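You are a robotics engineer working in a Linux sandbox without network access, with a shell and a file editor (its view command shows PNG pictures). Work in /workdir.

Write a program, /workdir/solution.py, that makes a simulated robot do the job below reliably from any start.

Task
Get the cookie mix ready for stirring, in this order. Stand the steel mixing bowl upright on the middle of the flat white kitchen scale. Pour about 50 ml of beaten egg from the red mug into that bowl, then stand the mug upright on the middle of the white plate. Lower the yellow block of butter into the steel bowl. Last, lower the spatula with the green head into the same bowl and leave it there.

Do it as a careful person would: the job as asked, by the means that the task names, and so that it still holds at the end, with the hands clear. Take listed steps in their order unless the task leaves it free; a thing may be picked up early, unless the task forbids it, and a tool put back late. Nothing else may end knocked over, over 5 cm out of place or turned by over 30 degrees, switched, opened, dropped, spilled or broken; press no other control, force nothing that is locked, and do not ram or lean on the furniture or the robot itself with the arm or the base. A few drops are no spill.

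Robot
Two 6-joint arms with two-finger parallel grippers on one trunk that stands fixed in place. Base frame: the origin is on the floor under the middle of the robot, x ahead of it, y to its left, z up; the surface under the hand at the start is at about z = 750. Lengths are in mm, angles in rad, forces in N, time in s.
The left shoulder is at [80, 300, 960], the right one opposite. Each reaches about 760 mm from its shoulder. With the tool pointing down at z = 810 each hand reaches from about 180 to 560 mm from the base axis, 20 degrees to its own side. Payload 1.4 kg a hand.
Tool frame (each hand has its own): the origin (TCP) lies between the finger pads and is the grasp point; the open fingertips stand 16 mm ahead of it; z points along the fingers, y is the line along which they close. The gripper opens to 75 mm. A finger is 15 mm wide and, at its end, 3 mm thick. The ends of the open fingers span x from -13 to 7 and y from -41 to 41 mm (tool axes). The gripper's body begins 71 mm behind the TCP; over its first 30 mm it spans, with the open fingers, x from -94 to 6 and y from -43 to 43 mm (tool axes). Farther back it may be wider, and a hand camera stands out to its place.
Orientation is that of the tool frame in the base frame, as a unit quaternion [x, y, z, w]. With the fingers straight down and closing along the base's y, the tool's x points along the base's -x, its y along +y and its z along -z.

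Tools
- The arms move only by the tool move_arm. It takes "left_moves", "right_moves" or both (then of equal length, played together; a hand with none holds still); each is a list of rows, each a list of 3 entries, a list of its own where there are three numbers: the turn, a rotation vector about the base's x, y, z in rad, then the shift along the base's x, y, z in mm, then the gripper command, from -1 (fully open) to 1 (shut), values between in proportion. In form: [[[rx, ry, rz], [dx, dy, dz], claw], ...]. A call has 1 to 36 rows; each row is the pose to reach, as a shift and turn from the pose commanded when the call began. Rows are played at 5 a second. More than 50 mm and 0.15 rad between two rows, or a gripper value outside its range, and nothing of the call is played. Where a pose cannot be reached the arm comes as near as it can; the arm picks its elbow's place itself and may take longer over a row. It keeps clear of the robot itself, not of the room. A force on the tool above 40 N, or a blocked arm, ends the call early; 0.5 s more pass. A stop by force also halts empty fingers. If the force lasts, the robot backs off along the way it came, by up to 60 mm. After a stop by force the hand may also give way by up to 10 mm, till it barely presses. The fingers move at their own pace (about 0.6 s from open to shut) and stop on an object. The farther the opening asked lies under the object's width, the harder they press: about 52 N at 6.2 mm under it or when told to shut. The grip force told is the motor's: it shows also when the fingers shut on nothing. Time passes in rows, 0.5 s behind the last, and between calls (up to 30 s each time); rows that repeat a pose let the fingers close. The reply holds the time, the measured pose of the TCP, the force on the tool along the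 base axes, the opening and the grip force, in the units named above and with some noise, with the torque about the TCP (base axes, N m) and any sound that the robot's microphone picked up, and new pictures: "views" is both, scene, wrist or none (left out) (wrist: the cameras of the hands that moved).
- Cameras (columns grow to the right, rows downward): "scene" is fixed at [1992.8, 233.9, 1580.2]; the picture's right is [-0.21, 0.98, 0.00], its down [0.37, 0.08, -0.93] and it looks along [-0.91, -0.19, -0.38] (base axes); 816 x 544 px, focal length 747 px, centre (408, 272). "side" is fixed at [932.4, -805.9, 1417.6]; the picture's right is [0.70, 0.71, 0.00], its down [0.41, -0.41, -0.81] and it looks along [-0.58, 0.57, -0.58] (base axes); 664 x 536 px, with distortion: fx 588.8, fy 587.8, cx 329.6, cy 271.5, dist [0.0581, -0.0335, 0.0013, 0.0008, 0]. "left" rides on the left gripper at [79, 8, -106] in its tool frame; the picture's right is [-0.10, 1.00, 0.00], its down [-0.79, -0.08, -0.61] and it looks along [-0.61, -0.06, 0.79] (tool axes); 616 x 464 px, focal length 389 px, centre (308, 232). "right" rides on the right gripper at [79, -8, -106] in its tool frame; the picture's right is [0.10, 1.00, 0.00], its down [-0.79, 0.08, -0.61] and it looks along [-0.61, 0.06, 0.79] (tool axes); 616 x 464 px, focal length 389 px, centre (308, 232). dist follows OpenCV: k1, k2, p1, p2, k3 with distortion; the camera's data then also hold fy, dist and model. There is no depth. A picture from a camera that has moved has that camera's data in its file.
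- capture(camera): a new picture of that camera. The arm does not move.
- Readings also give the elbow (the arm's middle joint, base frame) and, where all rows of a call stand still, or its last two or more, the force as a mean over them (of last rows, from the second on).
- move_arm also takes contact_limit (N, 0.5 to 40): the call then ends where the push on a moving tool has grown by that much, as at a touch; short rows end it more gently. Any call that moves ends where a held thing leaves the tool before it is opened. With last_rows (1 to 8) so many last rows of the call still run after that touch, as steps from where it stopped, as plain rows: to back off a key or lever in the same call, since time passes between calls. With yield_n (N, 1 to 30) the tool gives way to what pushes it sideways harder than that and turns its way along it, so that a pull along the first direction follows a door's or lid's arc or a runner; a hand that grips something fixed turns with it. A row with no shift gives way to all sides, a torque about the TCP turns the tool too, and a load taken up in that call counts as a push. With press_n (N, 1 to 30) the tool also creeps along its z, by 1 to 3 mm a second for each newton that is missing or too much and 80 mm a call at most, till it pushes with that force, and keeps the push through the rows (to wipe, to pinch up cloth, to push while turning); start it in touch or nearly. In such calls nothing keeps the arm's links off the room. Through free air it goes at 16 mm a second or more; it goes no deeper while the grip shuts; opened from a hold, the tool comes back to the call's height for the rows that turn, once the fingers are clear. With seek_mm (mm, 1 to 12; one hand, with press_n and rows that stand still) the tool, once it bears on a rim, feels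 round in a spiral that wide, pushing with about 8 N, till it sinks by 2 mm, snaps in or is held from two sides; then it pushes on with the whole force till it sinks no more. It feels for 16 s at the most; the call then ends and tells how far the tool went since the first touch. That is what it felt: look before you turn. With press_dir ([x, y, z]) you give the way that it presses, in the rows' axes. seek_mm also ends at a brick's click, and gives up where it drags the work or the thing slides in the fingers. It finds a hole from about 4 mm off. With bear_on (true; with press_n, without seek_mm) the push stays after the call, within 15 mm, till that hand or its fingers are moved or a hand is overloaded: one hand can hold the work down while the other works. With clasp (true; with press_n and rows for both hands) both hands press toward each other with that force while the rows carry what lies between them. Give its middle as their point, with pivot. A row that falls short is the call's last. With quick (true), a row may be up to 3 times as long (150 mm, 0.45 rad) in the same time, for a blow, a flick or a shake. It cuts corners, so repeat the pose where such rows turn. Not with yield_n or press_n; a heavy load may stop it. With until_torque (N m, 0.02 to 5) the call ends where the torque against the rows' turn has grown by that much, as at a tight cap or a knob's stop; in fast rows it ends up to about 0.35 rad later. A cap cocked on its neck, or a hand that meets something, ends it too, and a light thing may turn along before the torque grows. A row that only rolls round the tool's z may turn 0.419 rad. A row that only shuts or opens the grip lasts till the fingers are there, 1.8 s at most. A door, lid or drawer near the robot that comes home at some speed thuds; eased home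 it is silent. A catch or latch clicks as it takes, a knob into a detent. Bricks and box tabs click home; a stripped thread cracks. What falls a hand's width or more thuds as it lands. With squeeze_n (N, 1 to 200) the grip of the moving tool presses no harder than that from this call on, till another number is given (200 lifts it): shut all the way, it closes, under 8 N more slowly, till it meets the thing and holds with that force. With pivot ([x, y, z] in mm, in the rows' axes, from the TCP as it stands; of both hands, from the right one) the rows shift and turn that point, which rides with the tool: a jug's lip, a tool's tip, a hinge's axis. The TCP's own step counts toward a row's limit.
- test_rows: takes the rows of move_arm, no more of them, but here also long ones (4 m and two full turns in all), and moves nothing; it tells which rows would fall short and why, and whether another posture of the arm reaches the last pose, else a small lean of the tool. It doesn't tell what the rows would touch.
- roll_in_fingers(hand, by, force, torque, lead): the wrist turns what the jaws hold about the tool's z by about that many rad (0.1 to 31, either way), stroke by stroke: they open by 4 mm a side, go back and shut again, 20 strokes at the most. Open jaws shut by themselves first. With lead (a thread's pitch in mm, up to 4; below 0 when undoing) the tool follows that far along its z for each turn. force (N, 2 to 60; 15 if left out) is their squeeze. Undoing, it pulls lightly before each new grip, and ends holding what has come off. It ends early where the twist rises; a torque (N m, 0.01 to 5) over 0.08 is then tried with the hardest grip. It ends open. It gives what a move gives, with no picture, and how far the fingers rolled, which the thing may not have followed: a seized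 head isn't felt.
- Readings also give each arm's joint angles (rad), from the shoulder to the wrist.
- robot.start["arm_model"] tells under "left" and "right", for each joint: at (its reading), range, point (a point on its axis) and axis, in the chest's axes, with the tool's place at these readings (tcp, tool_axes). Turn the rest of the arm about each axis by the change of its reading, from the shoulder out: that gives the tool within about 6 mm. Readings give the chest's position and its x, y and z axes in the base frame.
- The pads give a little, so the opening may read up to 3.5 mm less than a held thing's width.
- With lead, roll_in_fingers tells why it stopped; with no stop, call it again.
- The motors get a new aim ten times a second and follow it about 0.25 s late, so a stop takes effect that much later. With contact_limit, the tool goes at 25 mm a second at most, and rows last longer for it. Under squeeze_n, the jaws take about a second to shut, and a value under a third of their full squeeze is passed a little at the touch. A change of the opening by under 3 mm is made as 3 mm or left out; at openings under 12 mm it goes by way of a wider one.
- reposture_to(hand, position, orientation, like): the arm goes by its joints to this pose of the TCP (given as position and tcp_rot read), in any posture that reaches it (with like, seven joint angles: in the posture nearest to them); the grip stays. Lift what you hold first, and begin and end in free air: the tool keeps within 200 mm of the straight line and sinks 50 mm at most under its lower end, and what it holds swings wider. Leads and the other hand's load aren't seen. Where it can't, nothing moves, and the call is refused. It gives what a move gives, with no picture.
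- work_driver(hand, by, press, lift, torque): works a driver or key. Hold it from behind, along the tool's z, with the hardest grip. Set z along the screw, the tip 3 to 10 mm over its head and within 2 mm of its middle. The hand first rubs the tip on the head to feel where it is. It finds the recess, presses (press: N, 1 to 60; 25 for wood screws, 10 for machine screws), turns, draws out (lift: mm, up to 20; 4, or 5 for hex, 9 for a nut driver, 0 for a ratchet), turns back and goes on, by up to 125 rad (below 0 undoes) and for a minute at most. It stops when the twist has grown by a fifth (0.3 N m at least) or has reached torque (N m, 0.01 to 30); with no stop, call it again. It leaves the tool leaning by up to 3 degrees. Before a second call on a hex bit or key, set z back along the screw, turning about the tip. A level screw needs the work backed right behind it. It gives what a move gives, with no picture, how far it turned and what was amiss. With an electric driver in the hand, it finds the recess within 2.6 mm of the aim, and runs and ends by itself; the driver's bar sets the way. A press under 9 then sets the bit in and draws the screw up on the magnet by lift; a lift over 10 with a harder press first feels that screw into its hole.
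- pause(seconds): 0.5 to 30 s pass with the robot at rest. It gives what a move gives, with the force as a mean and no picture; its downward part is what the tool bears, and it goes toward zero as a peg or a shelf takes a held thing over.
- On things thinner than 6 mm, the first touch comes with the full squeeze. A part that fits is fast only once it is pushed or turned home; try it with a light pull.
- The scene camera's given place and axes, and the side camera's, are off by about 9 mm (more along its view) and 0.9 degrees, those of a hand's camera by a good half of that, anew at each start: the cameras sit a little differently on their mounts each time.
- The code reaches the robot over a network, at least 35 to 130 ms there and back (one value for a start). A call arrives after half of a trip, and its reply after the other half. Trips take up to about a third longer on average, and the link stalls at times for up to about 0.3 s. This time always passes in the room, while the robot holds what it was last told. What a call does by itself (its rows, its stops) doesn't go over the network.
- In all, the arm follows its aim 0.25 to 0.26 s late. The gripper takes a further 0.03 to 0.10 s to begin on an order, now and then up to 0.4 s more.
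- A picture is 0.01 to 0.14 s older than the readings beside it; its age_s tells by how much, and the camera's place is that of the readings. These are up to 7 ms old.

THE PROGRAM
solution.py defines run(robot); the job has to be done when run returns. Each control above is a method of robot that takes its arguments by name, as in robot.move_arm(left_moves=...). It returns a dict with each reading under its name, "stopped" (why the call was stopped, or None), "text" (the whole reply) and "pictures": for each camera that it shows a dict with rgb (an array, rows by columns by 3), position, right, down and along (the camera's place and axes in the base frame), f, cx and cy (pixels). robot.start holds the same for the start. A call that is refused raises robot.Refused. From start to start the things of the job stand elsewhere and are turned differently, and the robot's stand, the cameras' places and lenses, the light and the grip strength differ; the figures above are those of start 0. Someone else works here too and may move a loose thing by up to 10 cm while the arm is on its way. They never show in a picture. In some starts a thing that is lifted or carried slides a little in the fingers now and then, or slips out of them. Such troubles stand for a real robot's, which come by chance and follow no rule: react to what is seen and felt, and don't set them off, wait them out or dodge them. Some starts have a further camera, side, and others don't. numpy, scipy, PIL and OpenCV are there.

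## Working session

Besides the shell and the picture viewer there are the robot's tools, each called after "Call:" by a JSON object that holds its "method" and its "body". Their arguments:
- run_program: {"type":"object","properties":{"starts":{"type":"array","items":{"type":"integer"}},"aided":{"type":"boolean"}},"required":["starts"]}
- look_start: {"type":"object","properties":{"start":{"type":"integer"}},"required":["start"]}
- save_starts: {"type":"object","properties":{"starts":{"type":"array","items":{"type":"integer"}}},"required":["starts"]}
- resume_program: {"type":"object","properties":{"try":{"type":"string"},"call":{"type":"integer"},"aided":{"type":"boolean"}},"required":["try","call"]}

Start 0 reads:
time_s: 0.0
left_position: [398.9, 299.8, 884.3]
left_tcp_rot: [0.004, 1.0, 0.004, 0.004]
left_contact_force: [-0.2, 0.1, -0.4]
left_moment: [-0.02, -0.03, 0.02]
left_width: 75.0
left_grasp_force: 0.2
left_joint angles: [0.005, 0.466, 0.0, 1.628, 1.038, 1.578, -0.003]
left_elbow: [198.9, 299.1, 1195.9]
right_position: [398.9, -300.6, 884.0]
right_tcp_rot: [0.0, 1.0, 0.003, 0.003]
right_contact_force: [0.6, -0.1, 0.3]
right_moment: [0.02, 0.0, 0.0]
right_width: 75.0
right_grasp_force: 0.0
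right_joint angles: [-0.005, 0.469, 0.0, 1.627, 1.04, 1.564, -0.005]
right_elbow: [198.9, -300.9, 1196.1]
chest position: [-0.2, -0.0, 960.0]
chest axes: [[1.0, 0.0, 0.0], [0.0, 1.0, 0.0], [0.0, 0.0, 1.0]]
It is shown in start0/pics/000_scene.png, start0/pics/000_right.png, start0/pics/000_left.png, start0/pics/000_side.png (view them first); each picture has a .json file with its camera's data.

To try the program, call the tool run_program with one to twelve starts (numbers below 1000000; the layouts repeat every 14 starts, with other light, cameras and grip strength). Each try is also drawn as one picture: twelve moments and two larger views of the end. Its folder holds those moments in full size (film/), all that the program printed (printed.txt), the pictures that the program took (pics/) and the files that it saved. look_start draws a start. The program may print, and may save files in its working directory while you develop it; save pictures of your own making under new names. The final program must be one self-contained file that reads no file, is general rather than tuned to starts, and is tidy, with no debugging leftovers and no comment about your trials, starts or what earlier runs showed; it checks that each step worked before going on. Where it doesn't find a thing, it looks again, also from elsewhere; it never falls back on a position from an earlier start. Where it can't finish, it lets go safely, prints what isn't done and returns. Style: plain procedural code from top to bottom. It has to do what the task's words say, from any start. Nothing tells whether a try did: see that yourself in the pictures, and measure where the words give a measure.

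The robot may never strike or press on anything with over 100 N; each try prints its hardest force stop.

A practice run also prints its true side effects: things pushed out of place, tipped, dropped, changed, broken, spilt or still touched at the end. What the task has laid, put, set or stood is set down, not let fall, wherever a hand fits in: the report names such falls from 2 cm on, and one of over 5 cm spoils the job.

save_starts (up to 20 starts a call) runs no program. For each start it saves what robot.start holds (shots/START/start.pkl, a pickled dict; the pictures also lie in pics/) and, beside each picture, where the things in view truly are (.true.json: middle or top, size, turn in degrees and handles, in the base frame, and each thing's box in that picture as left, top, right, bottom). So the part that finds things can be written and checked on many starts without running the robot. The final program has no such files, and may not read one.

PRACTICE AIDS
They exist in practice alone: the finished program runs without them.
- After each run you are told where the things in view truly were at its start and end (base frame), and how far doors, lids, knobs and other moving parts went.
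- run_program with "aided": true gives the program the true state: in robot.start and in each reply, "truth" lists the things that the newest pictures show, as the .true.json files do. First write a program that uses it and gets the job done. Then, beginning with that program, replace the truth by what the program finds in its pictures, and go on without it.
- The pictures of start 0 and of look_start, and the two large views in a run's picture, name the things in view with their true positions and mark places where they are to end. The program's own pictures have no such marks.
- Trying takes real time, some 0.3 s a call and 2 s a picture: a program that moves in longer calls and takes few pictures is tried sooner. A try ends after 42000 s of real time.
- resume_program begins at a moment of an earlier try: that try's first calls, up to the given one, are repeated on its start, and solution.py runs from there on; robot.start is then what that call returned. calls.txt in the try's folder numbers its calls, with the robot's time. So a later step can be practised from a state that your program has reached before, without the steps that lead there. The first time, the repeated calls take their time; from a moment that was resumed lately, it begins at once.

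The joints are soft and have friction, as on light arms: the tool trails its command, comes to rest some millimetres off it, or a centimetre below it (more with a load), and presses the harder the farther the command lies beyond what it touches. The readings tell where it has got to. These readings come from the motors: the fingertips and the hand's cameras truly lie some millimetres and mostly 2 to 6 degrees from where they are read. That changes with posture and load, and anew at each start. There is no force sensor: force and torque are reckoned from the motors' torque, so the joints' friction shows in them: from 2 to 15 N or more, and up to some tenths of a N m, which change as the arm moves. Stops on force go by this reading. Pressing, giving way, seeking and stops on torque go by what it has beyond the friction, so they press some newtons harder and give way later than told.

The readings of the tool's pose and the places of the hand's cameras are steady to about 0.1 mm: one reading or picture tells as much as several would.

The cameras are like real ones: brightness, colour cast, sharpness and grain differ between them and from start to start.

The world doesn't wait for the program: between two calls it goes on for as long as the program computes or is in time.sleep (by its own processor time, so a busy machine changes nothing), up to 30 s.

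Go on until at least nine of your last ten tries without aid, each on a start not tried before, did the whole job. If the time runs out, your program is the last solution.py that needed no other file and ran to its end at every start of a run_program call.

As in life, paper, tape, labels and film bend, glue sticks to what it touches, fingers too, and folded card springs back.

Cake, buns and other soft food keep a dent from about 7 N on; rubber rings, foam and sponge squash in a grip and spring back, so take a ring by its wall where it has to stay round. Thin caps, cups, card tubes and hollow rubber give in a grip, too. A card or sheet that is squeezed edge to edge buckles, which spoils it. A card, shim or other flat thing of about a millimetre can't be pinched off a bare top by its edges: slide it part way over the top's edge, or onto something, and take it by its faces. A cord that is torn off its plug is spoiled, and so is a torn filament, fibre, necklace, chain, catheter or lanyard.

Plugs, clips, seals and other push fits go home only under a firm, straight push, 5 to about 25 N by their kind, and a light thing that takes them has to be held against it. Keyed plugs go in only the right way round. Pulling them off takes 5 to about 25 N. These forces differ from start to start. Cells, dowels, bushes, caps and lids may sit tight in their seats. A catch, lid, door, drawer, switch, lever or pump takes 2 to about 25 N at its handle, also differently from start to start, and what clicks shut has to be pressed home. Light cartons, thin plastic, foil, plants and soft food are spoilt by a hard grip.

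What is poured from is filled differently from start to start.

```bash
cd /workdir; ls -laR . | head -60; cat start0/pics/*.json; nproc; free -g; python3 -V; python3 -c "import cv2,scipy,numpy;print(cv2.__version__,scipy.__version__,numpy.__version__)"; pip list 2>/dev/null
```

```text
.:
total 16
drwxr-xr-x  4 agent agent 4096 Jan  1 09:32 .
drwxr-xr-x 22 root  root  4096 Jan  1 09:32 ..
drwxr-xr-x  2 agent agent 4096 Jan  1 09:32 pics
drwxr-xr-x  3 agent agent 4096 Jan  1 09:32 start0

./pics:
total 8
drwxr-xr-x 2 agent agent 4096 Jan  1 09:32 .
drwxr-xr-x 4 agent agent 4096 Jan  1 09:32 ..

./start0:
total 12
drwxr-xr-x 3 agent agent 4096 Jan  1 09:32 .
drwxr-xr-x 4 agent agent 4096 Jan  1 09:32 ..
drwxr-xr-x 2 agent agent 4096 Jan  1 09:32 pics

./start0/pics:
total 1884
drwxr-xr-x 2 agent agent   4096 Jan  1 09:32 .
drwxr-xr-x 3 agent agent   4096 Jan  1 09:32 ..
-rw-r--r-- 1 agent agent    196 Jan  1  1970 000_left.json
-rw-r--r-- 1 agent agent 356577 Jan  1  1970 000_left.png
-rw-r--r-- 1 agent agent    193 Jan  1  1970 000_right.json
-rw-r--r-- 1 agent agent 391662 Jan  1  1970 000_right.png
-rw-r--r-- 1 agent agent    195 Jan  1  1970 000_scene.json
-rw-r--r-- 1 agent agent 622593 Jan  1  1970 000_scene.png
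-rw-r--r-- 1 agent agent    272 Jan  1  1970 000_side.json
-rw-r--r-- 1 agent agent 521960 Jan  1  1970 000_side.png
{"position": [318.0, 307.6, 989.9], "right": [0.1058, 0.9944, 0.0081], "down": [0.7805, -0.0882, 0.6189], "along": [0.6161, -0.0591, -0.7854], "f": 388.6, "cx": 308.0, "cy": 232.0, "age_s": 0.073}{"position": [319.2, -308.9, 989.8], "right": [-0.0975, 0.9952, 0.0071], "down": [0.7825, 0.0723, 0.6184], "along": [0.615, 0.0659, -0.7857], "f": 388.6, "cx": 308.0, "cy": 232.0, "age_s": 0.1}{"position": [1992.8, 233.9, 1580.2], "right": [-0.2061, 0.9785, 0.0], "down": [0.3673, 0.0774, -0.9269], "along": [-0.907, -0.191, -0.3753], "f": 747.3, "cx": 408.0, "cy": 272.0, "age_s": 0.073}{"position": [932.4, -805.9, 1417.6], "right": [0.704, 0.7102, 0.0], "down": [0.4141, -0.4105, -0.8124], "along": [-0.577, 0.5719, -0.5831], "f": 588.8, "cx": 329.6, "cy": 271.5, "fy": 587.8, "dist": [0.0581, -0.0335, 0.0013, 0.0008, 0], "model": "radial", "age_s": 0.087}2
               total        used        free      shared  buff/cache   available
Mem:               3           0           3           0           0           3
Swap:              0           0           0
Python 3.13.15
4.12.0 1.16.1 2.3.5
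```

View /workdir/start0/pics/000_scene.png

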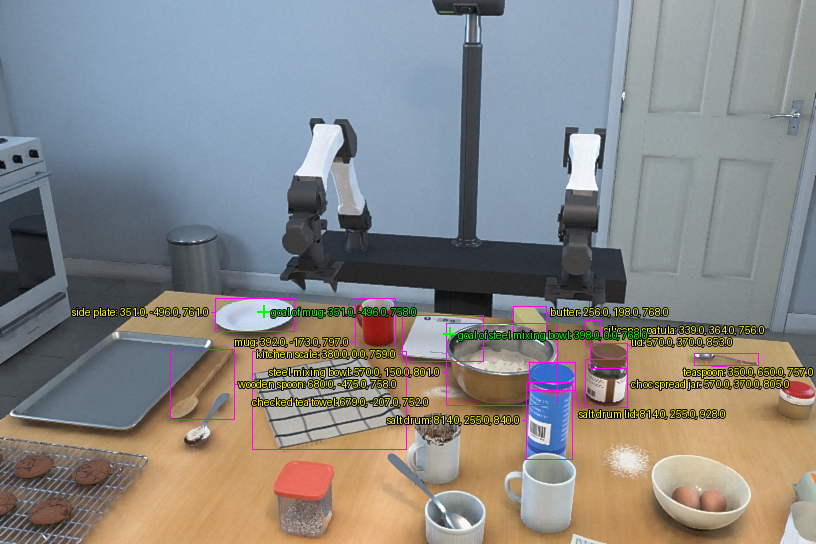

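View /workdir/start0/pics/000_side.png

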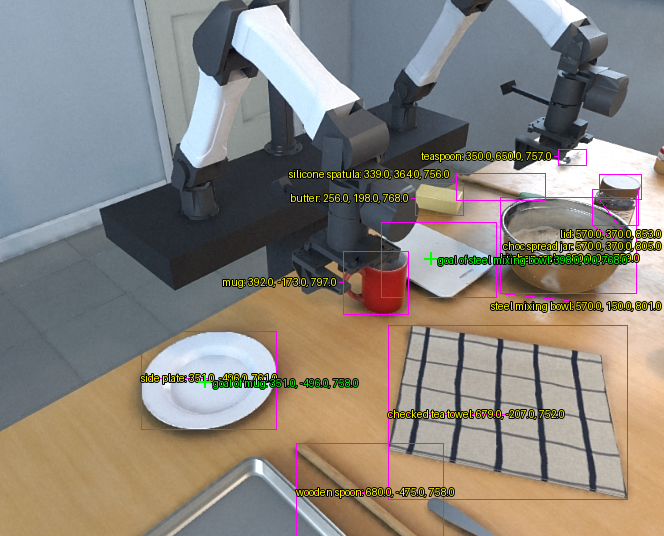

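View /workdir/start0/pics/000_left.png

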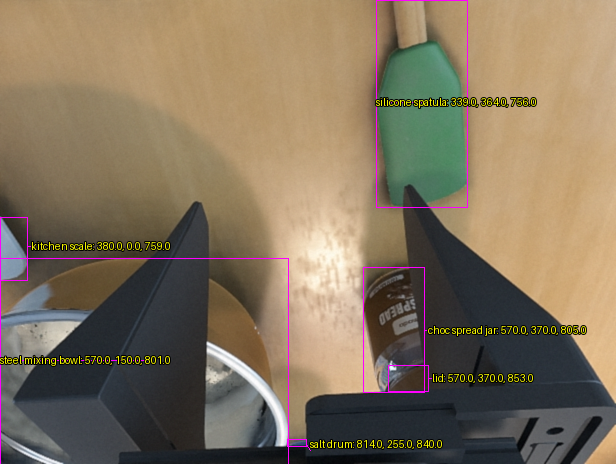

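View /workdir/start0/pics/000_right.png

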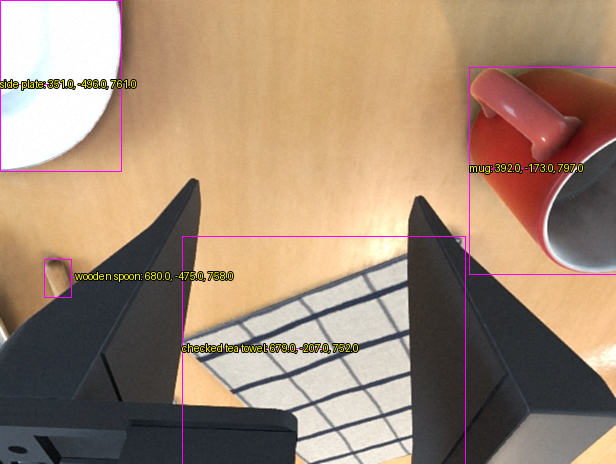

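Call:
{"method": "save_starts", "body": {"starts": [0,1,2,3,4,5,6,7,8,9,10,11,12,13]}}

```text
shots/0: start.pkl, pics/000_scene.true.json, pics/000_right.true.json, pics/000_left.true.json, pics/000_side.true.json
shots/1: start.pkl, pics/000_scene.true.json, pics/000_right.true.json, pics/000_left.true.json, pics/000_side.true.json
shots/2: start.pkl, pics/000_scene.true.json, pics/000_right.true.json, pics/000_left.true.json, pics/000_side.true.json
shots/3: start.pkl, pics/000_scene.true.json, pics/000_right.true.json, pics/000_left.true.json, pics/000_side.true.json
shots/4: start.pkl, pics/000_scene.true.json, pics/000_right.true.json, pics/000_left.true.json, pics/000_side.true.json
shots/5: start.pkl, pics/000_scene.true.json, pics/000_right.true.json, pics/000_left.true.json, pics/000_side.true.json
shots/6: start.pkl, pics/000_scene.true.json, pics/000_right.true.json, pics/000_left.true.json, pics/000_side.true.json
shots/7: start.pkl, pics/000_scene.true.json, pics/000_right.true.json, pics/000_left.true.json, pics/000_side.true.json
shots/8: start.pkl, pics/000_scene.true.json, pics/000_right.true.json, pics/000_left.true.json, pics/000_side.true.json
shots/9: start.pkl, pics/000_scene.true.json, pics/000_right.true.json, pics/000_left.true.json, pics/000_side.true.json
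shots/10: start.pkl, pics/000_scene.true.json, pics/000_right.true.json, pics/000_left.true.json, pics/000_side.true.json
shots/11: start.pkl, pics/000_scene.true.json, pics/000_right.true.json, pics/000_left.true.json, pics/000_side.true.json
shots/12: start.pkl, pics/000_scene.true.json, pics/000_right.true.json, pics/000_left.true.json, pics/000_side.true.json
shots/13: start.pkl, pics/000_scene.true.json, pics/000_right.true.json, pics/000_left.true.json, pics/000_side.true.json
```

```bash
cd /workdir; ls shots/0 shots/0/pics; cat shots/0/pics/000_scene.true.json; echo; python3 -c "
import pickle
s=pickle.load(open('shots/0/start.pkl','rb'))
for k,v in s.items():
    if k=='pictures':
        for c,p in v.items(): print(c,{a:(b if a!='rgb' else b.shape) for a,b in p.items()})
    else: print(k,repr(v))
"
```

```text
shots/0:
pics
start.pkl

shots/0/pics:
000_left.json
000_left.png
000_left.true.json
000_right.json
000_right.png
000_right.true.json
000_scene.json
000_scene.png
000_scene.true.json
000_side.json
000_side.png
000_side.true.json
{"time_s": 0.0, "things": [{"name": "steel mixing bowl", "centre": [570.0, 150.0, 801.0], "size": [234.0, 234.0, 101.0], "yaw": -90.0, "tilt": 0, "foot_top_z": [750.0, 851.0], "box": [446, 323, 557, 405]}, {"name": "kitchen scale pan", "top": [398.0, 0.0, 768.0], "size": [146.0, 140.0], "yaw": -90.0}, {"name": "mug", "centre": [392.0, -173.0, 797.0], "size": [116.0, 78.0, 95.0], "yaw": -120.0, "tilt": 0, "foot_top_z": [750.0, 845.0], "handles": [[366.0, -219.0, 805.0]], "box": [355, 298, 395, 347]}, {"name": "side plate", "centre": [351.0, -496.0, 761.0], "size": [200.0, 200.0, 22.0], "yaw": 72.0, "tilt": 0, "foot_top_z": [750.0, 772.0], "box": [215, 298, 294, 331]}, {"name": "butter", "centre": [256.0, 198.0, 768.0], "size": [100.0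, 55.0, 36.0], "yaw": 22.0, "tilt": 0, "foot_top_z": [750.0, 786.0], "box": [513, 306, 546, 335]}, {"name": "silicone spatula", "centre": [339.0, 364.0, 756.0], "size": [266.0, 54.0, 13.0], "yaw": 8.0, "tilt": 0, "foot_top_z": [750.0, 763.0], "handles": [[290.0, 357.0, 757.0]], "box": [585, 320, 600, 345]}, {"name": "lid", "centre": [570.0, 370.0, 853.0], "size": [74.0, 73.0, 20.0], "yaw": -80.0, "tilt": 0, "foot_top_z": [843.0, 863.0], "box": [590, 343, 627, 368]}, {"name": "choc spread jar", "centre": [570.0, 370.0, 805.0], "size": [78.0, 78.0, 110.0], "yaw": -80.0, "tilt": 0, "foot_top_z": [750.0, 860.0], "box": [585, 359, 627, 407]}, {"name": "kitchen scale", "centre": [380.0, 0.0, 759.0], "size": [170.0, 220.0, 18.0], "yaw": -90.0, "tilt": 0, "foot_top_z": [750.0, 768.0], "box": [402, 315, 483, 361]}, {"name": "checked tea towel", "centre": [679.0, -207.0, 752.0], "corners": [[875.0, -236.0, 751.0], [738.0, -20.0, 756.0], [484.0, -177.0, 756.0], [620.0, -395.0, 751.0]], "top_z": 762.0, "own_corners": [[620.0, -395.0, 751.0], [619.0, -394.0, 753.0], [874.0, -235.0, 753.0], [875.0, -236.0, 751.0]], "lies_open": 0.51, "box": [252, 351, 406, 449]}, {"name": "teaspoon", "centre": [350.0, 650.0, 757.0], "size": [140.0, 29.0, 14.0], "yaw": -90.0, "tilt": 0, "foot_top_z": [750.0, 764.0], "handles": [[350.0, 669.0, 757.0]], "box": [694, 353, 758, 365]}, {"name": "wooden spoon", "centre": [680.0, -475.0, 758.0], "size": [299.0, 48.0, 16.0], "yaw": 2.0, "tilt": 0, "foot_top_z": [750.0, 766.0], "handles": [[621.0, -477.0, 756.0]], "box": [170, 349, 234, 419]}, {"name": "salt drum lid", "centre": [814.0, 255.0, 928.0], "size": [78.0, 78.0, 12.0], "yaw": -65.0, "tilt": 0, "foot_top_z": [922.0, 934.0], "box": [529, 362, 575, 390]}, {"name": "salt drum", "centre": [814.0, 255.0, 840.0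], "size": [70.0, 70.0, 180.0], "yaw": -65.0, "tilt": 0, "foot_top_z": [750.0, 930.0], "box": [526, 382, 572, 459]}]}
stopped None
text 'time_s: 0.0\nleft_position: [398.9, 299.8, 884.3]\nleft_tcp_rot: [0.004, 1.0, 0.004, 0.004]\nleft_contact_force: [-0.2, 0.1, -0.4]\nleft_moment: [-0.02, -0.03, 0.02]\nleft_width: 75.0\nleft_grasp_force: 0.2\nleft_joint angles: [0.005, 0.466, 0.0, 1.628, 1.038, 1.578, -0.003]\nleft_elbow: [198.9, 299.1, 1195.9]\nright_position: [398.9, -300.6, 884.0]\nright_tcp_rot: [0.0, 1.0, 0.003, 0.003]\nright_contact_force: [0.6, -0.1, 0.3]\nright_moment: [0.02, 0.0, 0.0]\nright_width: 75.0\nright_grasp_force: 0.0\nright_joint angles: [-0.005, 0.469, 0.0, 1.627, 1.04, 1.564, -0.005]\nright_elbow: [198.9, -300.9, 1196.1]\nchest position: [-0.2, -0.0, 960.0]\nchest axes: [[1.0, 0.0, 0.0], [0.0, 1.0, 0.0], [0.0, 0.0, 1.0]]'
time_s 0.0
left_position [398.9, 299.8, 884.3]
left_tcp_rot [0.004, 1.0, 0.004, 0.004]
left_contact_force [-0.2, 0.1, -0.4]
left_moment [-0.02, -0.03, 0.02]
left_width 75.0
left_grasp_force 0.2
left_joint angles [0.005, 0.466, 0.0, 1.628, 1.038, 1.578, -0.003]
left_elbow [198.9, 299.1, 1195.9]
right_position [398.9, -300.6, 884.0]
right_tcp_rot [0.0, 1.0, 0.003, 0.003]
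right_contact_force [0.6, -0.1, 0.3]
right_moment [0.02, 0.0, 0.0]
right_width 75.0
right_grasp_force 0.0
right_joint angles [-0.005, 0.469, 0.0, 1.627, 1.04, 1.564, -0.005]
right_elbow [198.9, -300.9, 1196.1]
chest position [-0.2, -0.0, 960.0]
chest axes [[1.0, 0.0, 0.0], [0.0, 1.0, 0.0], [0.0, 0.0, 1.0]]
scene {'position': array([1992.8,  233.9, 1580.2]), 'right': array([-0.2061,  0.9785,  0.    ]), 'down': array([ 0.3673,  0.0774, -0.9269]), 'along': array([-0.907 , -0.191 , -0.3753]), 'f': 747.3, 'cx': 408.0, 'cy': 272.0, 'age_s': 0.073, 'rgb': (544, 816, 3)}
right {'position': array([ 319.2, -308.9,  989.8]), 'right': array([-0.0975,  0.9952,  0.0071]), 'down': array([0.7825, 0.0723, 0.6184]), 'along': array([ 0.615 ,  0.0659, -0.7857]), 'f': 388.6, 'cx': 308.0, 'cy': 232.0, 'age_s': 0.1, 'rgb': (464, 616, 3)}
left {'position': array([318. , 307.6, 989.9]), 'right': array([0.1058, 0.9944, 0.0081]), 'down': array([ 0.7805, -0.0882,  0.6189]), 'along': array([ 0.6161, -0.0591, -0.7854]), 'f': 388.6, 'cx': 308.0, 'cy': 232.0, 'age_s': 0.073, 'rgb': (464, 616, 3)}
side {'position': array([ 932.4, -805.9, 1417.6]), 'right': array([0.704 , 0.7102, 0.    ]), 'down': array([ 0.4141, -0.4105, -0.8124]), 'along': array([-0.577 ,  0.5719, -0.5831]), 'f': 588.8, 'cx': 329.6, 'cy': 271.5, 'fy': 587.8, 'dist': array([ 0.0581, -0.0335,  0.0013,  0.0008,  0.    ]), 'model': 'radial', 'age_s': 0.087, 'rgb': (536, 664, 3)}
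arm_model {'left': {'at': [0.00471, 0.46688, 0.0, 1.62857, 1.03777, 1.57795, -0.00367], 'range': [[-2.58309, 3.01942], [-1.53589, 2.05949], [0.0, 0.0], [0.03491, 3.05433], [-1.53589, 1.53589], [0.03491, 3.10669], [-2.05949, 2.05949]], 'point': [[60.0, 300.0, -40.9], [80.0, 299.9, 0.0], [80.0, 299.9, 0.0], [198.8, 299.3, 235.8], [440.9, 298.2, 165.0], [481.0, 298.0, 91.3], [441.8, 298.5, 55.7]], 'axis': [[0.0, 0.0, -1.0], [0.0047, 1.0, 0.0], [0.0, 0.0, 0.0], [0.0047, 1.0, 0.0], [0.0047, 1.0, 0.0], [1.0, -0.0047, 0.0084], [-0.0084, -0.0072, 0.9999]], 'slides': [False, False, False, False, False, False, False], 'tcp': [398.9, 299.8, -75.7], 'tool_axes': [[-0.9999, 0.0084, -0.0084], [0.0083, 0.9999, 0.0073], [0.0084, 0.0072, -0.9999]]}, 'right': {'at': [-0.00506, 0.4688, 0.0, 1.627, 1.03952, 1.56294, -0.00524], 'range': [[-2.58309, 3.01942], [-1.53589, 2.05949], [0.0, 0.0], [0.03491, 3.05433], [-1.53589, 1.53589], [0.03491, 3.10669], [-2.05949, 2.05949]], 'point': [[60.0, -300.0, -40.9], [80.0, -300.1, 0.0], [80.0, -300.1, 0.0], [199.3, -300.7, 235.5], [441.4, -301.9, 164.6], [481.3, -302.1, 90.9], [442.0, -301.6, 55.3]], 'axis': [[0.0, 0.0, 1.0], [0.005, 1.0, 0.0], [0.0, 0.0, 0.0], [0.005, 1.0, 0.0], [0.005, 1.0, 0.0], [-1.0, 0.005, -0.0063], [0.0063, 0.0077, -1.0]], 'slides': [False, False, False, False, False, False, False], 'tcp': [398.9, -300.6, -76.0], 'tool_axes': [[-1.0, -0.0003, -0.0063], [-0.0004, 1.0, 0.0077], [0.0063, 0.0077, -1.0]]}}
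```

```bash
cd /workdir; cat > show_truth.py <<'E'
import json,glob,pickle,sys
import numpy as np
for s in map(int,sys.argv[1:]):
    st=pickle.load(open(f'shots/{s}/start.pkl','rb'))
    T={}
    for f in glob.glob(f'shots/{s}/pics/*.true.json'):
        for t in json.load(open(f))['things']: T[t['name']]=t
    print('==',s,list(st['pictures']),st['left_position'],st['right_position'],st['chest position'],st['chest axes'][0],'scene',st['pictures']['scene']['position'],st['pictures']['scene']['f'],st['pictures']['scene']['rgb'].shape, st['pictures']['left']['f'])
    for n in ['steel mixing bowl','kitchen scale','kitchen scale pan','mug','side plate','butter','silicone spatula']:
        t=T.get(n)
        if t: print('   ',n,t.get('centre',t.get('top')),t['size'],t['yaw'],t.get('handles',''),t.get('foot_top_z'))
        else: print('   ',n,'NOT SEEN')
    print('    others:',[(n,t['centre'][:2]) for n,t in T.items() if n not in ['steel mixing bowl','kitchen scale','kitchen scale pan','mug','side plate','butter','silicone spatula'] and 'lid' not in n])
E
python3 show_truth.py 0 1 2 3 4 5 6 7 8 9 10 11 12 13
```

```text
== 0 ['scene', 'right', 'left', 'side'] [398.9, 299.8, 884.3] [398.9, -300.6, 884.0] [-0.2, -0.0, 960.0] [1.0, 0.0, 0.0] scene [1992.8  233.9 1580.2] 747.3 (544, 816, 3) 388.6
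    steel mixing bowl [570.0, 150.0, 801.0] [234.0, 234.0, 101.0] -90.0  [750.0, 851.0]
    kitchen scale [380.0, 0.0, 759.0] [170.0, 220.0, 18.0] -90.0  [750.0, 768.0]
    kitchen scale pan [398.0, 0.0, 768.0] [146.0, 140.0] -90.0  None
    mug [392.0, -173.0, 797.0] [116.0, 78.0, 95.0] -120.0 [[366.0, -219.0, 805.0]] [750.0, 845.0]
    side plate [351.0, -496.0, 761.0] [200.0, 200.0, 22.0] 72.0  [750.0, 772.0]
    butter [256.0, 198.0, 768.0] [100.0, 55.0, 36.0] 22.0  [750.0, 786.0]
    silicone spatula [339.0, 364.0, 756.0] [266.0, 54.0, 13.0] 8.0 [[290.0, 357.0, 757.0]] [750.0, 763.0]
    others: [('choc spread jar', [570.0, 370.0]), ('checked tea towel', [679.0, -207.0]), ('teaspoon', [350.0, 650.0]), ('wooden spoon', [680.0, -475.0]), ('salt drum', [814.0, 255.0])]
== 1 ['scene', 'right', 'left', 'side'] [398.4, 301.7, 884.6] [397.2, -300.8, 884.4] [-0.0, -0.0, 959.8] [1.0, 0.0, 0.0] scene [ 206.9  857.2 1286.7] 584.1 (544, 816, 3) 388.6
    steel mixing bowl [620.0, 200.0, 801.0] [234.0, 234.0, 101.0] -90.0  [750.0, 851.0]
    kitchen scale [430.0, 50.0, 759.0] [170.0, 220.0, 18.0] -90.0  [750.0, 768.0]
    kitchen scale pan [448.0, 50.0, 768.0] [146.0, 140.0] -90.0  None
    mug [331.0, -185.0, 797.0] [116.0, 78.0, 95.0] -160.0 [[281.0, -203.0, 805.0]] [750.0, 845.0]
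    side plate [383.0, -399.0, 761.0] [200.0, 200.0, 22.0] -124.0  [750.0, 772.0]
    butter [313.0, 194.0, 768.0] [100.0, 55.0, 36.0] 4.0  [750.0, 786.0]
    silicone spatula [404.0, 422.0, 756.0] [266.0, 54.0, 13.0] 8.0 [[355.0, 415.0, 757.0]] [750.0, 763.0]
    others: [('choc spread jar', [620.0, 420.0]), ('kitchen scale tare button', [344.0, -5.0]), ('checked tea towel', [729.0, -157.0]), ('wooden spoon', [730.0, -425.0])]
== 2 ['scene', 'right', 'left', 'side'] [393.7, 302.7, 891.0] [395.9, -299.7, 884.4] [-0.1, 0.1, 960.0] [1.0, 0.0, 0.0] scene [   4.2 -998.9 1148.2] 747.3 (544, 816, 3) 388.6
    steel mixing bowl [570.0, 150.0, 801.0] [234.0, 234.0, 101.0] -90.0  [750.0, 851.0]
    kitchen scale [380.0, 0.0, 759.0] [170.0, 220.0, 18.0] -90.0  [750.0, 768.0]
    kitchen scale pan [398.0, 0.0, 768.0] [146.0, 140.0] -90.0  None
    mug [358.0, -193.0, 797.0] [116.0, 78.0, 95.0] 29.0 [[405.0, -168.0, 805.0]] [750.0, 845.0]
    side plate [320.0, -472.0, 761.0] [200.0, 200.0, 22.0] 112.0  [750.0, 772.0]
    butter [262.0, 153.0, 768.0] [100.0, 55.0, 36.0] 130.0  [750.0, 786.0]
    silicone spatula [307.0, 408.0, 756.0] [266.0, 54.0, 13.0] 39.0 [[269.0, 377.0, 757.0]] [750.0, 763.0]
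    others: [('choc spread jar', [570.0, 370.0]), ('kitchen scale tare button', [294.0, -55.0]), ('checked tea towel', [679.0, -207.0]), ('teaspoon', [350.0, 650.0]), ('wooden spoon', [680.0, -475.0]), ('salt drum', [814.0, 255.0])]
== 3 ['scene', 'right', 'left', 'side'] [396.4, 297.3, 884.2] [398.2, -303.2, 884.4] [0.0, -0.1, 960.1] [1.0, 0.0, 0.0] scene [1289.7 -278.6 1302.3] 712.6 (544, 816, 3) 388.6
    steel mixing bowl [570.0, 200.0, 801.0] [234.0, 234.0, 101.0] -90.0  [750.0, 851.0]
    kitchen scale [380.0, 50.0, 759.0] [170.0, 220.0, 18.0] -90.0  [750.0, 768.0]
    kitchen scale pan [398.0, 50.0, 768.0] [146.0, 140.0] -90.0  None
    mug [307.0, -137.0, 797.0] [116.0, 78.0, 95.0] 151.0 [[260.0, -112.0, 805.0]] [750.0, 845.0]
    side plate [348.0, -410.0, 761.0] [200.0, 200.0, 22.0] 67.0  [750.0, 772.0]
    butter [326.0, 248.0, 768.0] [100.0, 55.0, 36.0] -7.0  [750.0, 786.0]
    silicone spatula [337.0, 429.0, 756.0] [266.0, 54.0, 13.0] -51.0 [[306.0, 467.0, 757.0]] [750.0, 763.0]
    others: [('choc spread jar', [570.0, 420.0]), ('kitchen scale tare button', [294.0, -5.0]), ('checked tea towel', [679.0, -157.0]), ('wooden spoon', [680.0, -425.0]), ('teaspoon', [350.0, 700.0]), ('salt drum', [814.0, 305.0])]
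== 4 ['scene', 'right', 'left', 'side'] [397.0, 300.7, 884.5] [399.2, -302.3, 884.4] [-0.0, -0.0, 960.1] [1.0, 0.0, 0.0] scene [ 849.8 -720.5 1207.1] 671.6 (544, 816, 3) 388.6
    steel mixing bowl [570.0, 250.0, 801.0] [234.0, 234.0, 101.0] -90.0  [750.0, 851.0]
    kitchen scale [380.0, 100.0, 759.0] [170.0, 220.0, 18.0] -90.0  [750.0, 768.0]
    kitchen scale pan [398.0, 100.0, 768.0] [146.0, 140.0] -90.0  None
    mug [293.0, -89.0, 797.0] [116.0, 78.0, 95.0] 49.0 [[328.0, -48.0, 805.0]] [750.0, 845.0]
    side plate [387.0, -330.0, 761.0] [200.0, 200.0, 22.0] -90.0  [750.0, 772.0]
    butter [320.0, 273.0, 768.0] [100.0, 55.0, 36.0] -148.0  [750.0, 786.0]
    silicone spatula [380.0, 400.0, 756.0] [266.0, 54.0, 13.0] 0.0 [[331.0, 400.0, 757.0]] [750.0, 763.0]
    others: [('choc spread jar', [570.0, 470.0]), ('kitchen scale tare button', [294.0, 45.0]), ('wooden spoon', [680.0, -375.0]), ('checked tea towel', [679.0, -107.0]), ('baking tray', [700.0, -565.0]), ('salt drum', [814.0, 355.0]), ('teaspoon', [350.0, 750.0])]
== 5 ['scene', 'right', 'left', 'side'] [398.4, 302.4, 884.1] [397.7, -298.8, 883.9] [-0.0, 0.0, 960.0] [1.0, 0.0, 0.0] scene [ 912.  1178.5 1234.5] 747.3 (544, 816, 3) 388.6
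    steel mixing bowl [570.0, 250.0, 801.0] [234.0, 234.0, 101.0] -90.0  [750.0, 851.0]
    kitchen scale [380.0, 100.0, 759.0] [170.0, 220.0, 18.0] -90.0  [750.0, 768.0]
    kitchen scale pan [398.0, 100.0, 768.0] [146.0, 140.0] -90.0  None
    mug [332.0, -65.0, 797.0] [116.0, 78.0, 95.0] -150.0 [[285.0, -92.0, 805.0]] [750.0, 845.0]
    side plate [330.0, -397.0, 761.0] [200.0, 200.0, 22.0] -142.0  [750.0, 772.0]
    butter [316.0, 302.0, 768.0] [100.0, 55.0, 36.0] 106.0  [750.0, 786.0]
    silicone spatula [345.0, 439.0, 756.0] [266.0, 54.0, 13.0] -7.0 [[296.0, 445.0, 757.0]] [750.0, 763.0]
    others: [('choc spread jar', [570.0, 470.0]), ('kitchen scale tare button', [294.0, 45.0]), ('wooden spoon', [680.0, -375.0]), ('checked tea towel', [679.0, -107.0]), ('salt drum', [814.0, 355.0]), ('baking tray', [700.0, -565.0]), ('teaspoon', [350.0, 750.0])]
== 6 ['scene', 'right', 'left', 'side'] [399.2, 303.8, 887.1] [395.1, -300.4, 885.0] [0.1, -0.2, 959.9] [1.0, 0.0, 0.0] scene [1064.  -680.4 1189.2] 747.3 (544, 816, 3) 388.6
    steel mixing bowl [570.0, 150.0, 801.0] [234.0, 234.0, 101.0] -90.0  [750.0, 851.0]
    kitchen scale [380.0, 0.0, 759.0] [170.0, 220.0, 18.0] -90.0  [750.0, 768.0]
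    kitchen scale pan [398.0, 0.0, 768.0] [146.0, 140.0] -90.0  None
    mug [377.0, -185.0, 797.0] [116.0, 78.0, 95.0] -150.0 [[331.0, -212.0, 805.0]] [750.0, 845.0]
    side plate [323.0, -427.0, 761.0] [200.0, 200.0, 22.0] -21.0  [750.0, 772.0]
    butter [391.0, 177.0, 768.0] [100.0, 55.0, 36.0] -98.0  [750.0, 786.0]
    silicone spatula [380.0, 300.0, 756.0] [266.0, 54.0, 13.0] 0.0 [[331.0, 300.0, 757.0]] [750.0, 763.0]
    others: [('choc spread jar', [570.0, 370.0]), ('kitchen scale tare button', [294.0, -55.0]), ('checked tea towel', [679.0, -207.0]), ('teaspoon', [350.0, 650.0]), ('wooden spoon', [680.0, -475.0]), ('salt drum', [814.0, 255.0])]
== 7 ['scene', 'right', 'left', 'side'] [393.6, 297.1, 890.4] [397.8, -299.0, 884.4] [0.1, -0.1, 960.1] [1.0, 0.0, 0.0] scene [1180.2 -499.7 1338.5] 689.7 (544, 816, 3) 388.6
    steel mixing bowl [620.0, 250.0, 801.0] [234.0, 234.0, 101.0] -90.0  [750.0, 851.0]
    kitchen scale [430.0, 100.0, 759.0] [170.0, 220.0, 18.0] -90.0  [750.0, 768.0]
    kitchen scale pan [448.0, 100.0, 768.0] [146.0, 140.0] -90.0  None
    mug [420.0, -77.0, 797.0] [116.0, 78.0, 95.0] 25.0 [[469.0, -54.0, 805.0]] [750.0, 845.0]
    side plate [383.0, -336.0, 761.0] [200.0, 200.0, 22.0] 72.0  [750.0, 772.0]
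    butter [415.0, 324.0, 768.0] [100.0, 55.0, 36.0] 64.0  [750.0, 786.0]
    silicone spatula [451.0, 519.0, 756.0] [266.0, 54.0, 13.0] 57.0 [[424.0, 478.0, 757.0]] [750.0, 763.0]
    others: [('kitchen scale tare button', [344.0, 45.0]), ('choc spread jar', [620.0, 470.0]), ('wooden spoon', [730.0, -375.0]), ('checked tea towel', [729.0, -107.0])]
== 8 ['scene', 'right', 'left', 'side'] [396.3, 301.0, 885.7] [398.3, -297.6, 884.4] [-0.0, -0.2, 960.0] [1.0, 0.0, 0.0] scene [1246.1  399.5 1308.3] 652.0 (544, 816, 3) 388.6
    steel mixing bowl [570.0, 200.0, 801.0] [234.0, 234.0, 101.0] -90.0  [750.0, 851.0]
    kitchen scale [380.0, 50.0, 759.0] [170.0, 220.0, 18.0] -90.0  [750.0, 768.0]
    kitchen scale pan [398.0, 50.0, 768.0] [146.0, 140.0] -90.0  None
    mug [355.0, -148.0, 797.0] [116.0, 78.0, 95.0] 147.0 [[310.0, -119.0, 805.0]] [750.0, 845.0]
    side plate [349.0, -408.0, 761.0] [200.0, 200.0, 22.0] -158.0  [750.0, 772.0]
    butter [260.0, 254.0, 768.0] [100.0, 55.0, 36.0] 22.0  [750.0, 786.0]
    silicone spatula [405.0, 423.0, 756.0] [266.0, 54.0, 13.0] -91.0 [[406.0, 472.0, 757.0]] [750.0, 763.0]
    others: [('choc spread jar', [570.0, 420.0]), ('kitchen scale tare button', [294.0, -5.0]), ('checked tea towel', [679.0, -157.0]), ('wooden spoon', [680.0, -425.0]), ('teaspoon', [350.0, 700.0]), ('salt drum', [814.0, 305.0])]
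== 9 ['scene', 'right', 'left', 'side'] [396.3, 302.4, 885.3] [397.3, -297.5, 884.3] [-0.1, -0.1, 960.0] [1.0, 0.0, 0.0] scene [ 464.  1001.1 1188.5] 695.5 (544, 816, 3) 388.6
    steel mixing bowl [520.0, 200.0, 801.0] [234.0, 234.0, 101.0] -90.0  [750.0, 851.0]
    kitchen scale [330.0, 50.0, 759.0] [170.0, 220.0, 18.0] -90.0  [750.0, 768.0]
    kitchen scale pan [348.0, 50.0, 768.0] [146.0, 140.0] -90.0  None
    mug [299.0, -165.0, 797.0] [116.0, 78.0, 95.0] -106.0 [[285.0, -217.0, 805.0]] [750.0, 845.0]
    side plate [302.0, -405.0, 761.0] [200.0, 200.0, 22.0] 118.0  [750.0, 772.0]
    butter [308.0, 226.0, 768.0] [100.0, 55.0, 36.0] 13.0  [750.0, 786.0]
    silicone spatula [349.0, 452.0, 756.0] [266.0, 54.0, 13.0] 52.0 [[319.0, 414.0, 757.0]] [750.0, 763.0]
    others: [('choc spread jar', [520.0, 420.0]), ('checked tea towel', [629.0, -157.0]), ('wooden spoon', [630.0, -425.0]), ('kitchen scale tare button', [244.0, -5.0]), ('salt drum', [764.0, 305.0]), ('teaspoon', [300.0, 700.0]), ('tablespoon', [760.0, -356.0])]
== 10 ['scene', 'right', 'left', 'side'] [394.7, 301.1, 888.4] [397.0, -297.4, 884.4] [0.2, 0.1, 959.8] [1.0, 0.0, 0.0] scene [1395.8 -691.  1394.9] 747.3 (544, 816, 3) 388.6
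    steel mixing bowl [570.0, 200.0, 801.0] [234.0, 234.0, 101.0] -90.0  [750.0, 851.0]
    kitchen scale [380.0, 50.0, 759.0] [170.0, 220.0, 18.0] -90.0  [750.0, 768.0]
    kitchen scale pan [398.0, 50.0, 768.0] [146.0, 140.0] -90.0  None
    mug [404.0, -110.0, 797.0] [116.0, 78.0, 95.0] 23.0 [[453.0, -90.0, 805.0]] [750.0, 845.0]
    side plate [391.0, -365.0, 761.0] [200.0, 200.0, 22.0] 179.0  [750.0, 772.0]
    butter [374.0, 238.0, 768.0] [100.0, 55.0, 36.0] 76.0  [750.0, 786.0]
    silicone spatula [309.0, 457.0, 756.0] [266.0, 54.0, 13.0] 138.0 [[345.0, 424.0, 757.0]] [750.0, 763.0]
    others: [('choc spread jar', [570.0, 420.0]), ('kitchen scale tare button', [294.0, -5.0]), ('checked tea towel', [679.0, -157.0]), ('wooden spoon', [680.0, -425.0]), ('teaspoon', [350.0, 700.0]), ('salt drum', [814.0, 305.0])]
== 11 ['scene', 'right', 'left', 'side'] [398.1, 302.1, 885.3] [397.4, -299.6, 884.5] [-0.1, 0.1, 959.8] [1.0, 0.0, 0.0] scene [ 124.5 -972.1 1219.9] 714.8 (544, 816, 3) 388.6
    steel mixing bowl [520.0, 150.0, 801.0] [234.0, 234.0, 101.0] -90.0  [750.0, 851.0]
    kitchen scale [330.0, 0.0, 759.0] [170.0, 220.0, 18.0] -90.0  [750.0, 768.0]
    kitchen scale pan [348.0, 0.0, 768.0] [146.0, 140.0] -90.0  None
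    mug [314.0, -207.0, 797.0] [116.0, 78.0, 95.0] -69.0 [[333.0, -257.0, 805.0]] [750.0, 845.0]
    side plate [291.0, -425.0, 761.0] [200.0, 200.0, 22.0] -73.0  [750.0, 772.0]
    butter [314.0, 177.0, 768.0] [100.0, 55.0, 36.0] 150.0  [750.0, 786.0]
    silicone spatula [288.0, 361.0, 756.0] [266.0, 54.0, 13.0] 156.0 [[333.0, 341.0, 757.0]] [750.0, 763.0]
    others: [('choc spread jar', [520.0, 370.0]), ('checked tea towel', [629.0, -207.0]), ('kitchen scale tare button', [244.0, -55.0]), ('wooden spoon', [630.0, -475.0]), ('teaspoon', [300.0, 650.0]), ('salt drum', [764.0, 255.0]), ('tablespoon', [760.0, -406.0])]
== 12 ['scene', 'right', 'left', 'side'] [398.0, 300.3, 885.1] [397.4, -301.5, 884.0] [0.0, 0.1, 960.2] [1.0, 0.0, 0.0] scene [1404.9  564.4 1352.8] 747.3 (544, 816, 3) 388.6
    steel mixing bowl [570.0, 200.0, 801.0] [234.0, 234.0, 101.0] -90.0  [750.0, 851.0]
    kitchen scale [380.0, 50.0, 759.0] [170.0, 220.0, 18.0] -90.0  [750.0, 768.0]
    kitchen scale pan [398.0, 50.0, 768.0] [146.0, 140.0] -90.0  None
    mug [269.0, -126.0, 797.0] [116.0, 78.0, 95.0] -69.0 [[288.0, -176.0, 805.0]] [750.0, 845.0]
    side plate [349.0, -343.0, 761.0] [200.0, 200.0, 22.0] 20.0  [750.0, 772.0]
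    butter [271.0, 236.0, 768.0] [100.0, 55.0, 36.0] -73.0  [750.0, 786.0]
    silicone spatula [366.0, 292.0, 756.0] [266.0, 54.0, 13.0] -84.0 [[361.0, 341.0, 757.0]] [750.0, 763.0]
    others: [('choc spread jar', [570.0, 420.0]), ('kitchen scale tare button', [294.0, -5.0]), ('checked tea towel', [679.0, -157.0]), ('wooden spoon', [680.0, -425.0]), ('teaspoon', [350.0, 700.0]), ('salt drum', [814.0, 305.0])]
== 13 ['scene', 'right', 'left', 'side'] [396.4, 300.5, 886.2] [396.9, -300.5, 885.7] [-0.1, 0.1, 960.0] [1.0, 0.0, 0.0] scene [1257.9  242.7 1322.4] 701.8 (544, 816, 3) 388.6
    steel mixing bowl [570.0, 200.0, 801.0] [234.0, 234.0, 101.0] -90.0  [750.0, 851.0]
    kitchen scale [380.0, 50.0, 759.0] [170.0, 220.0, 18.0] -90.0  [750.0, 768.0]
    kitchen scale pan [398.0, 50.0, 768.0] [146.0, 140.0] -90.0  None
    mug [407.0, -146.0, 797.0] [116.0, 78.0, 95.0] -167.0 [[354.0, -158.0, 805.0]] [750.0, 845.0]
    side plate [352.0, -351.0, 761.0] [200.0, 200.0, 22.0] 179.0  [750.0, 772.0]
    butter [325.0, 238.0, 768.0] [100.0, 55.0, 36.0] 117.0  [750.0, 786.0]
    silicone spatula [337.0, 450.0, 756.0] [266.0, 54.0, 13.0] 145.0 [[377.0, 422.0, 757.0]] [750.0, 763.0]
    others: [('choc spread jar', [570.0, 420.0]), ('kitchen scale tare button', [294.0, -5.0]), ('checked tea towel', [679.0, -157.0]), ('wooden spoon', [680.0, -425.0]), ('teaspoon', [350.0, 700.0]), ('salt drum', [814.0, 305.0])]
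```

```bash
cd /workdir; mkdir -p tmp; python3 -c "
import cv2,numpy as np
for k,rng in enumerate([range(0,4),range(4,8),range(8,12),range(12,14)]):
    ims=[cv2.imread(f'shots/{s}/pics/000_scene.png') for s in rng]
    ims=[cv2.resize(i,(816,544)) for i in ims]
    while len(ims)<4: ims.append(ims[0]*0)
    cv2.imwrite(f'tmp/m{k}.png',np.vstack([np.hstack(ims[:2]),np.hstack(ims[2:])]))
"
```

```text
(no output)
```

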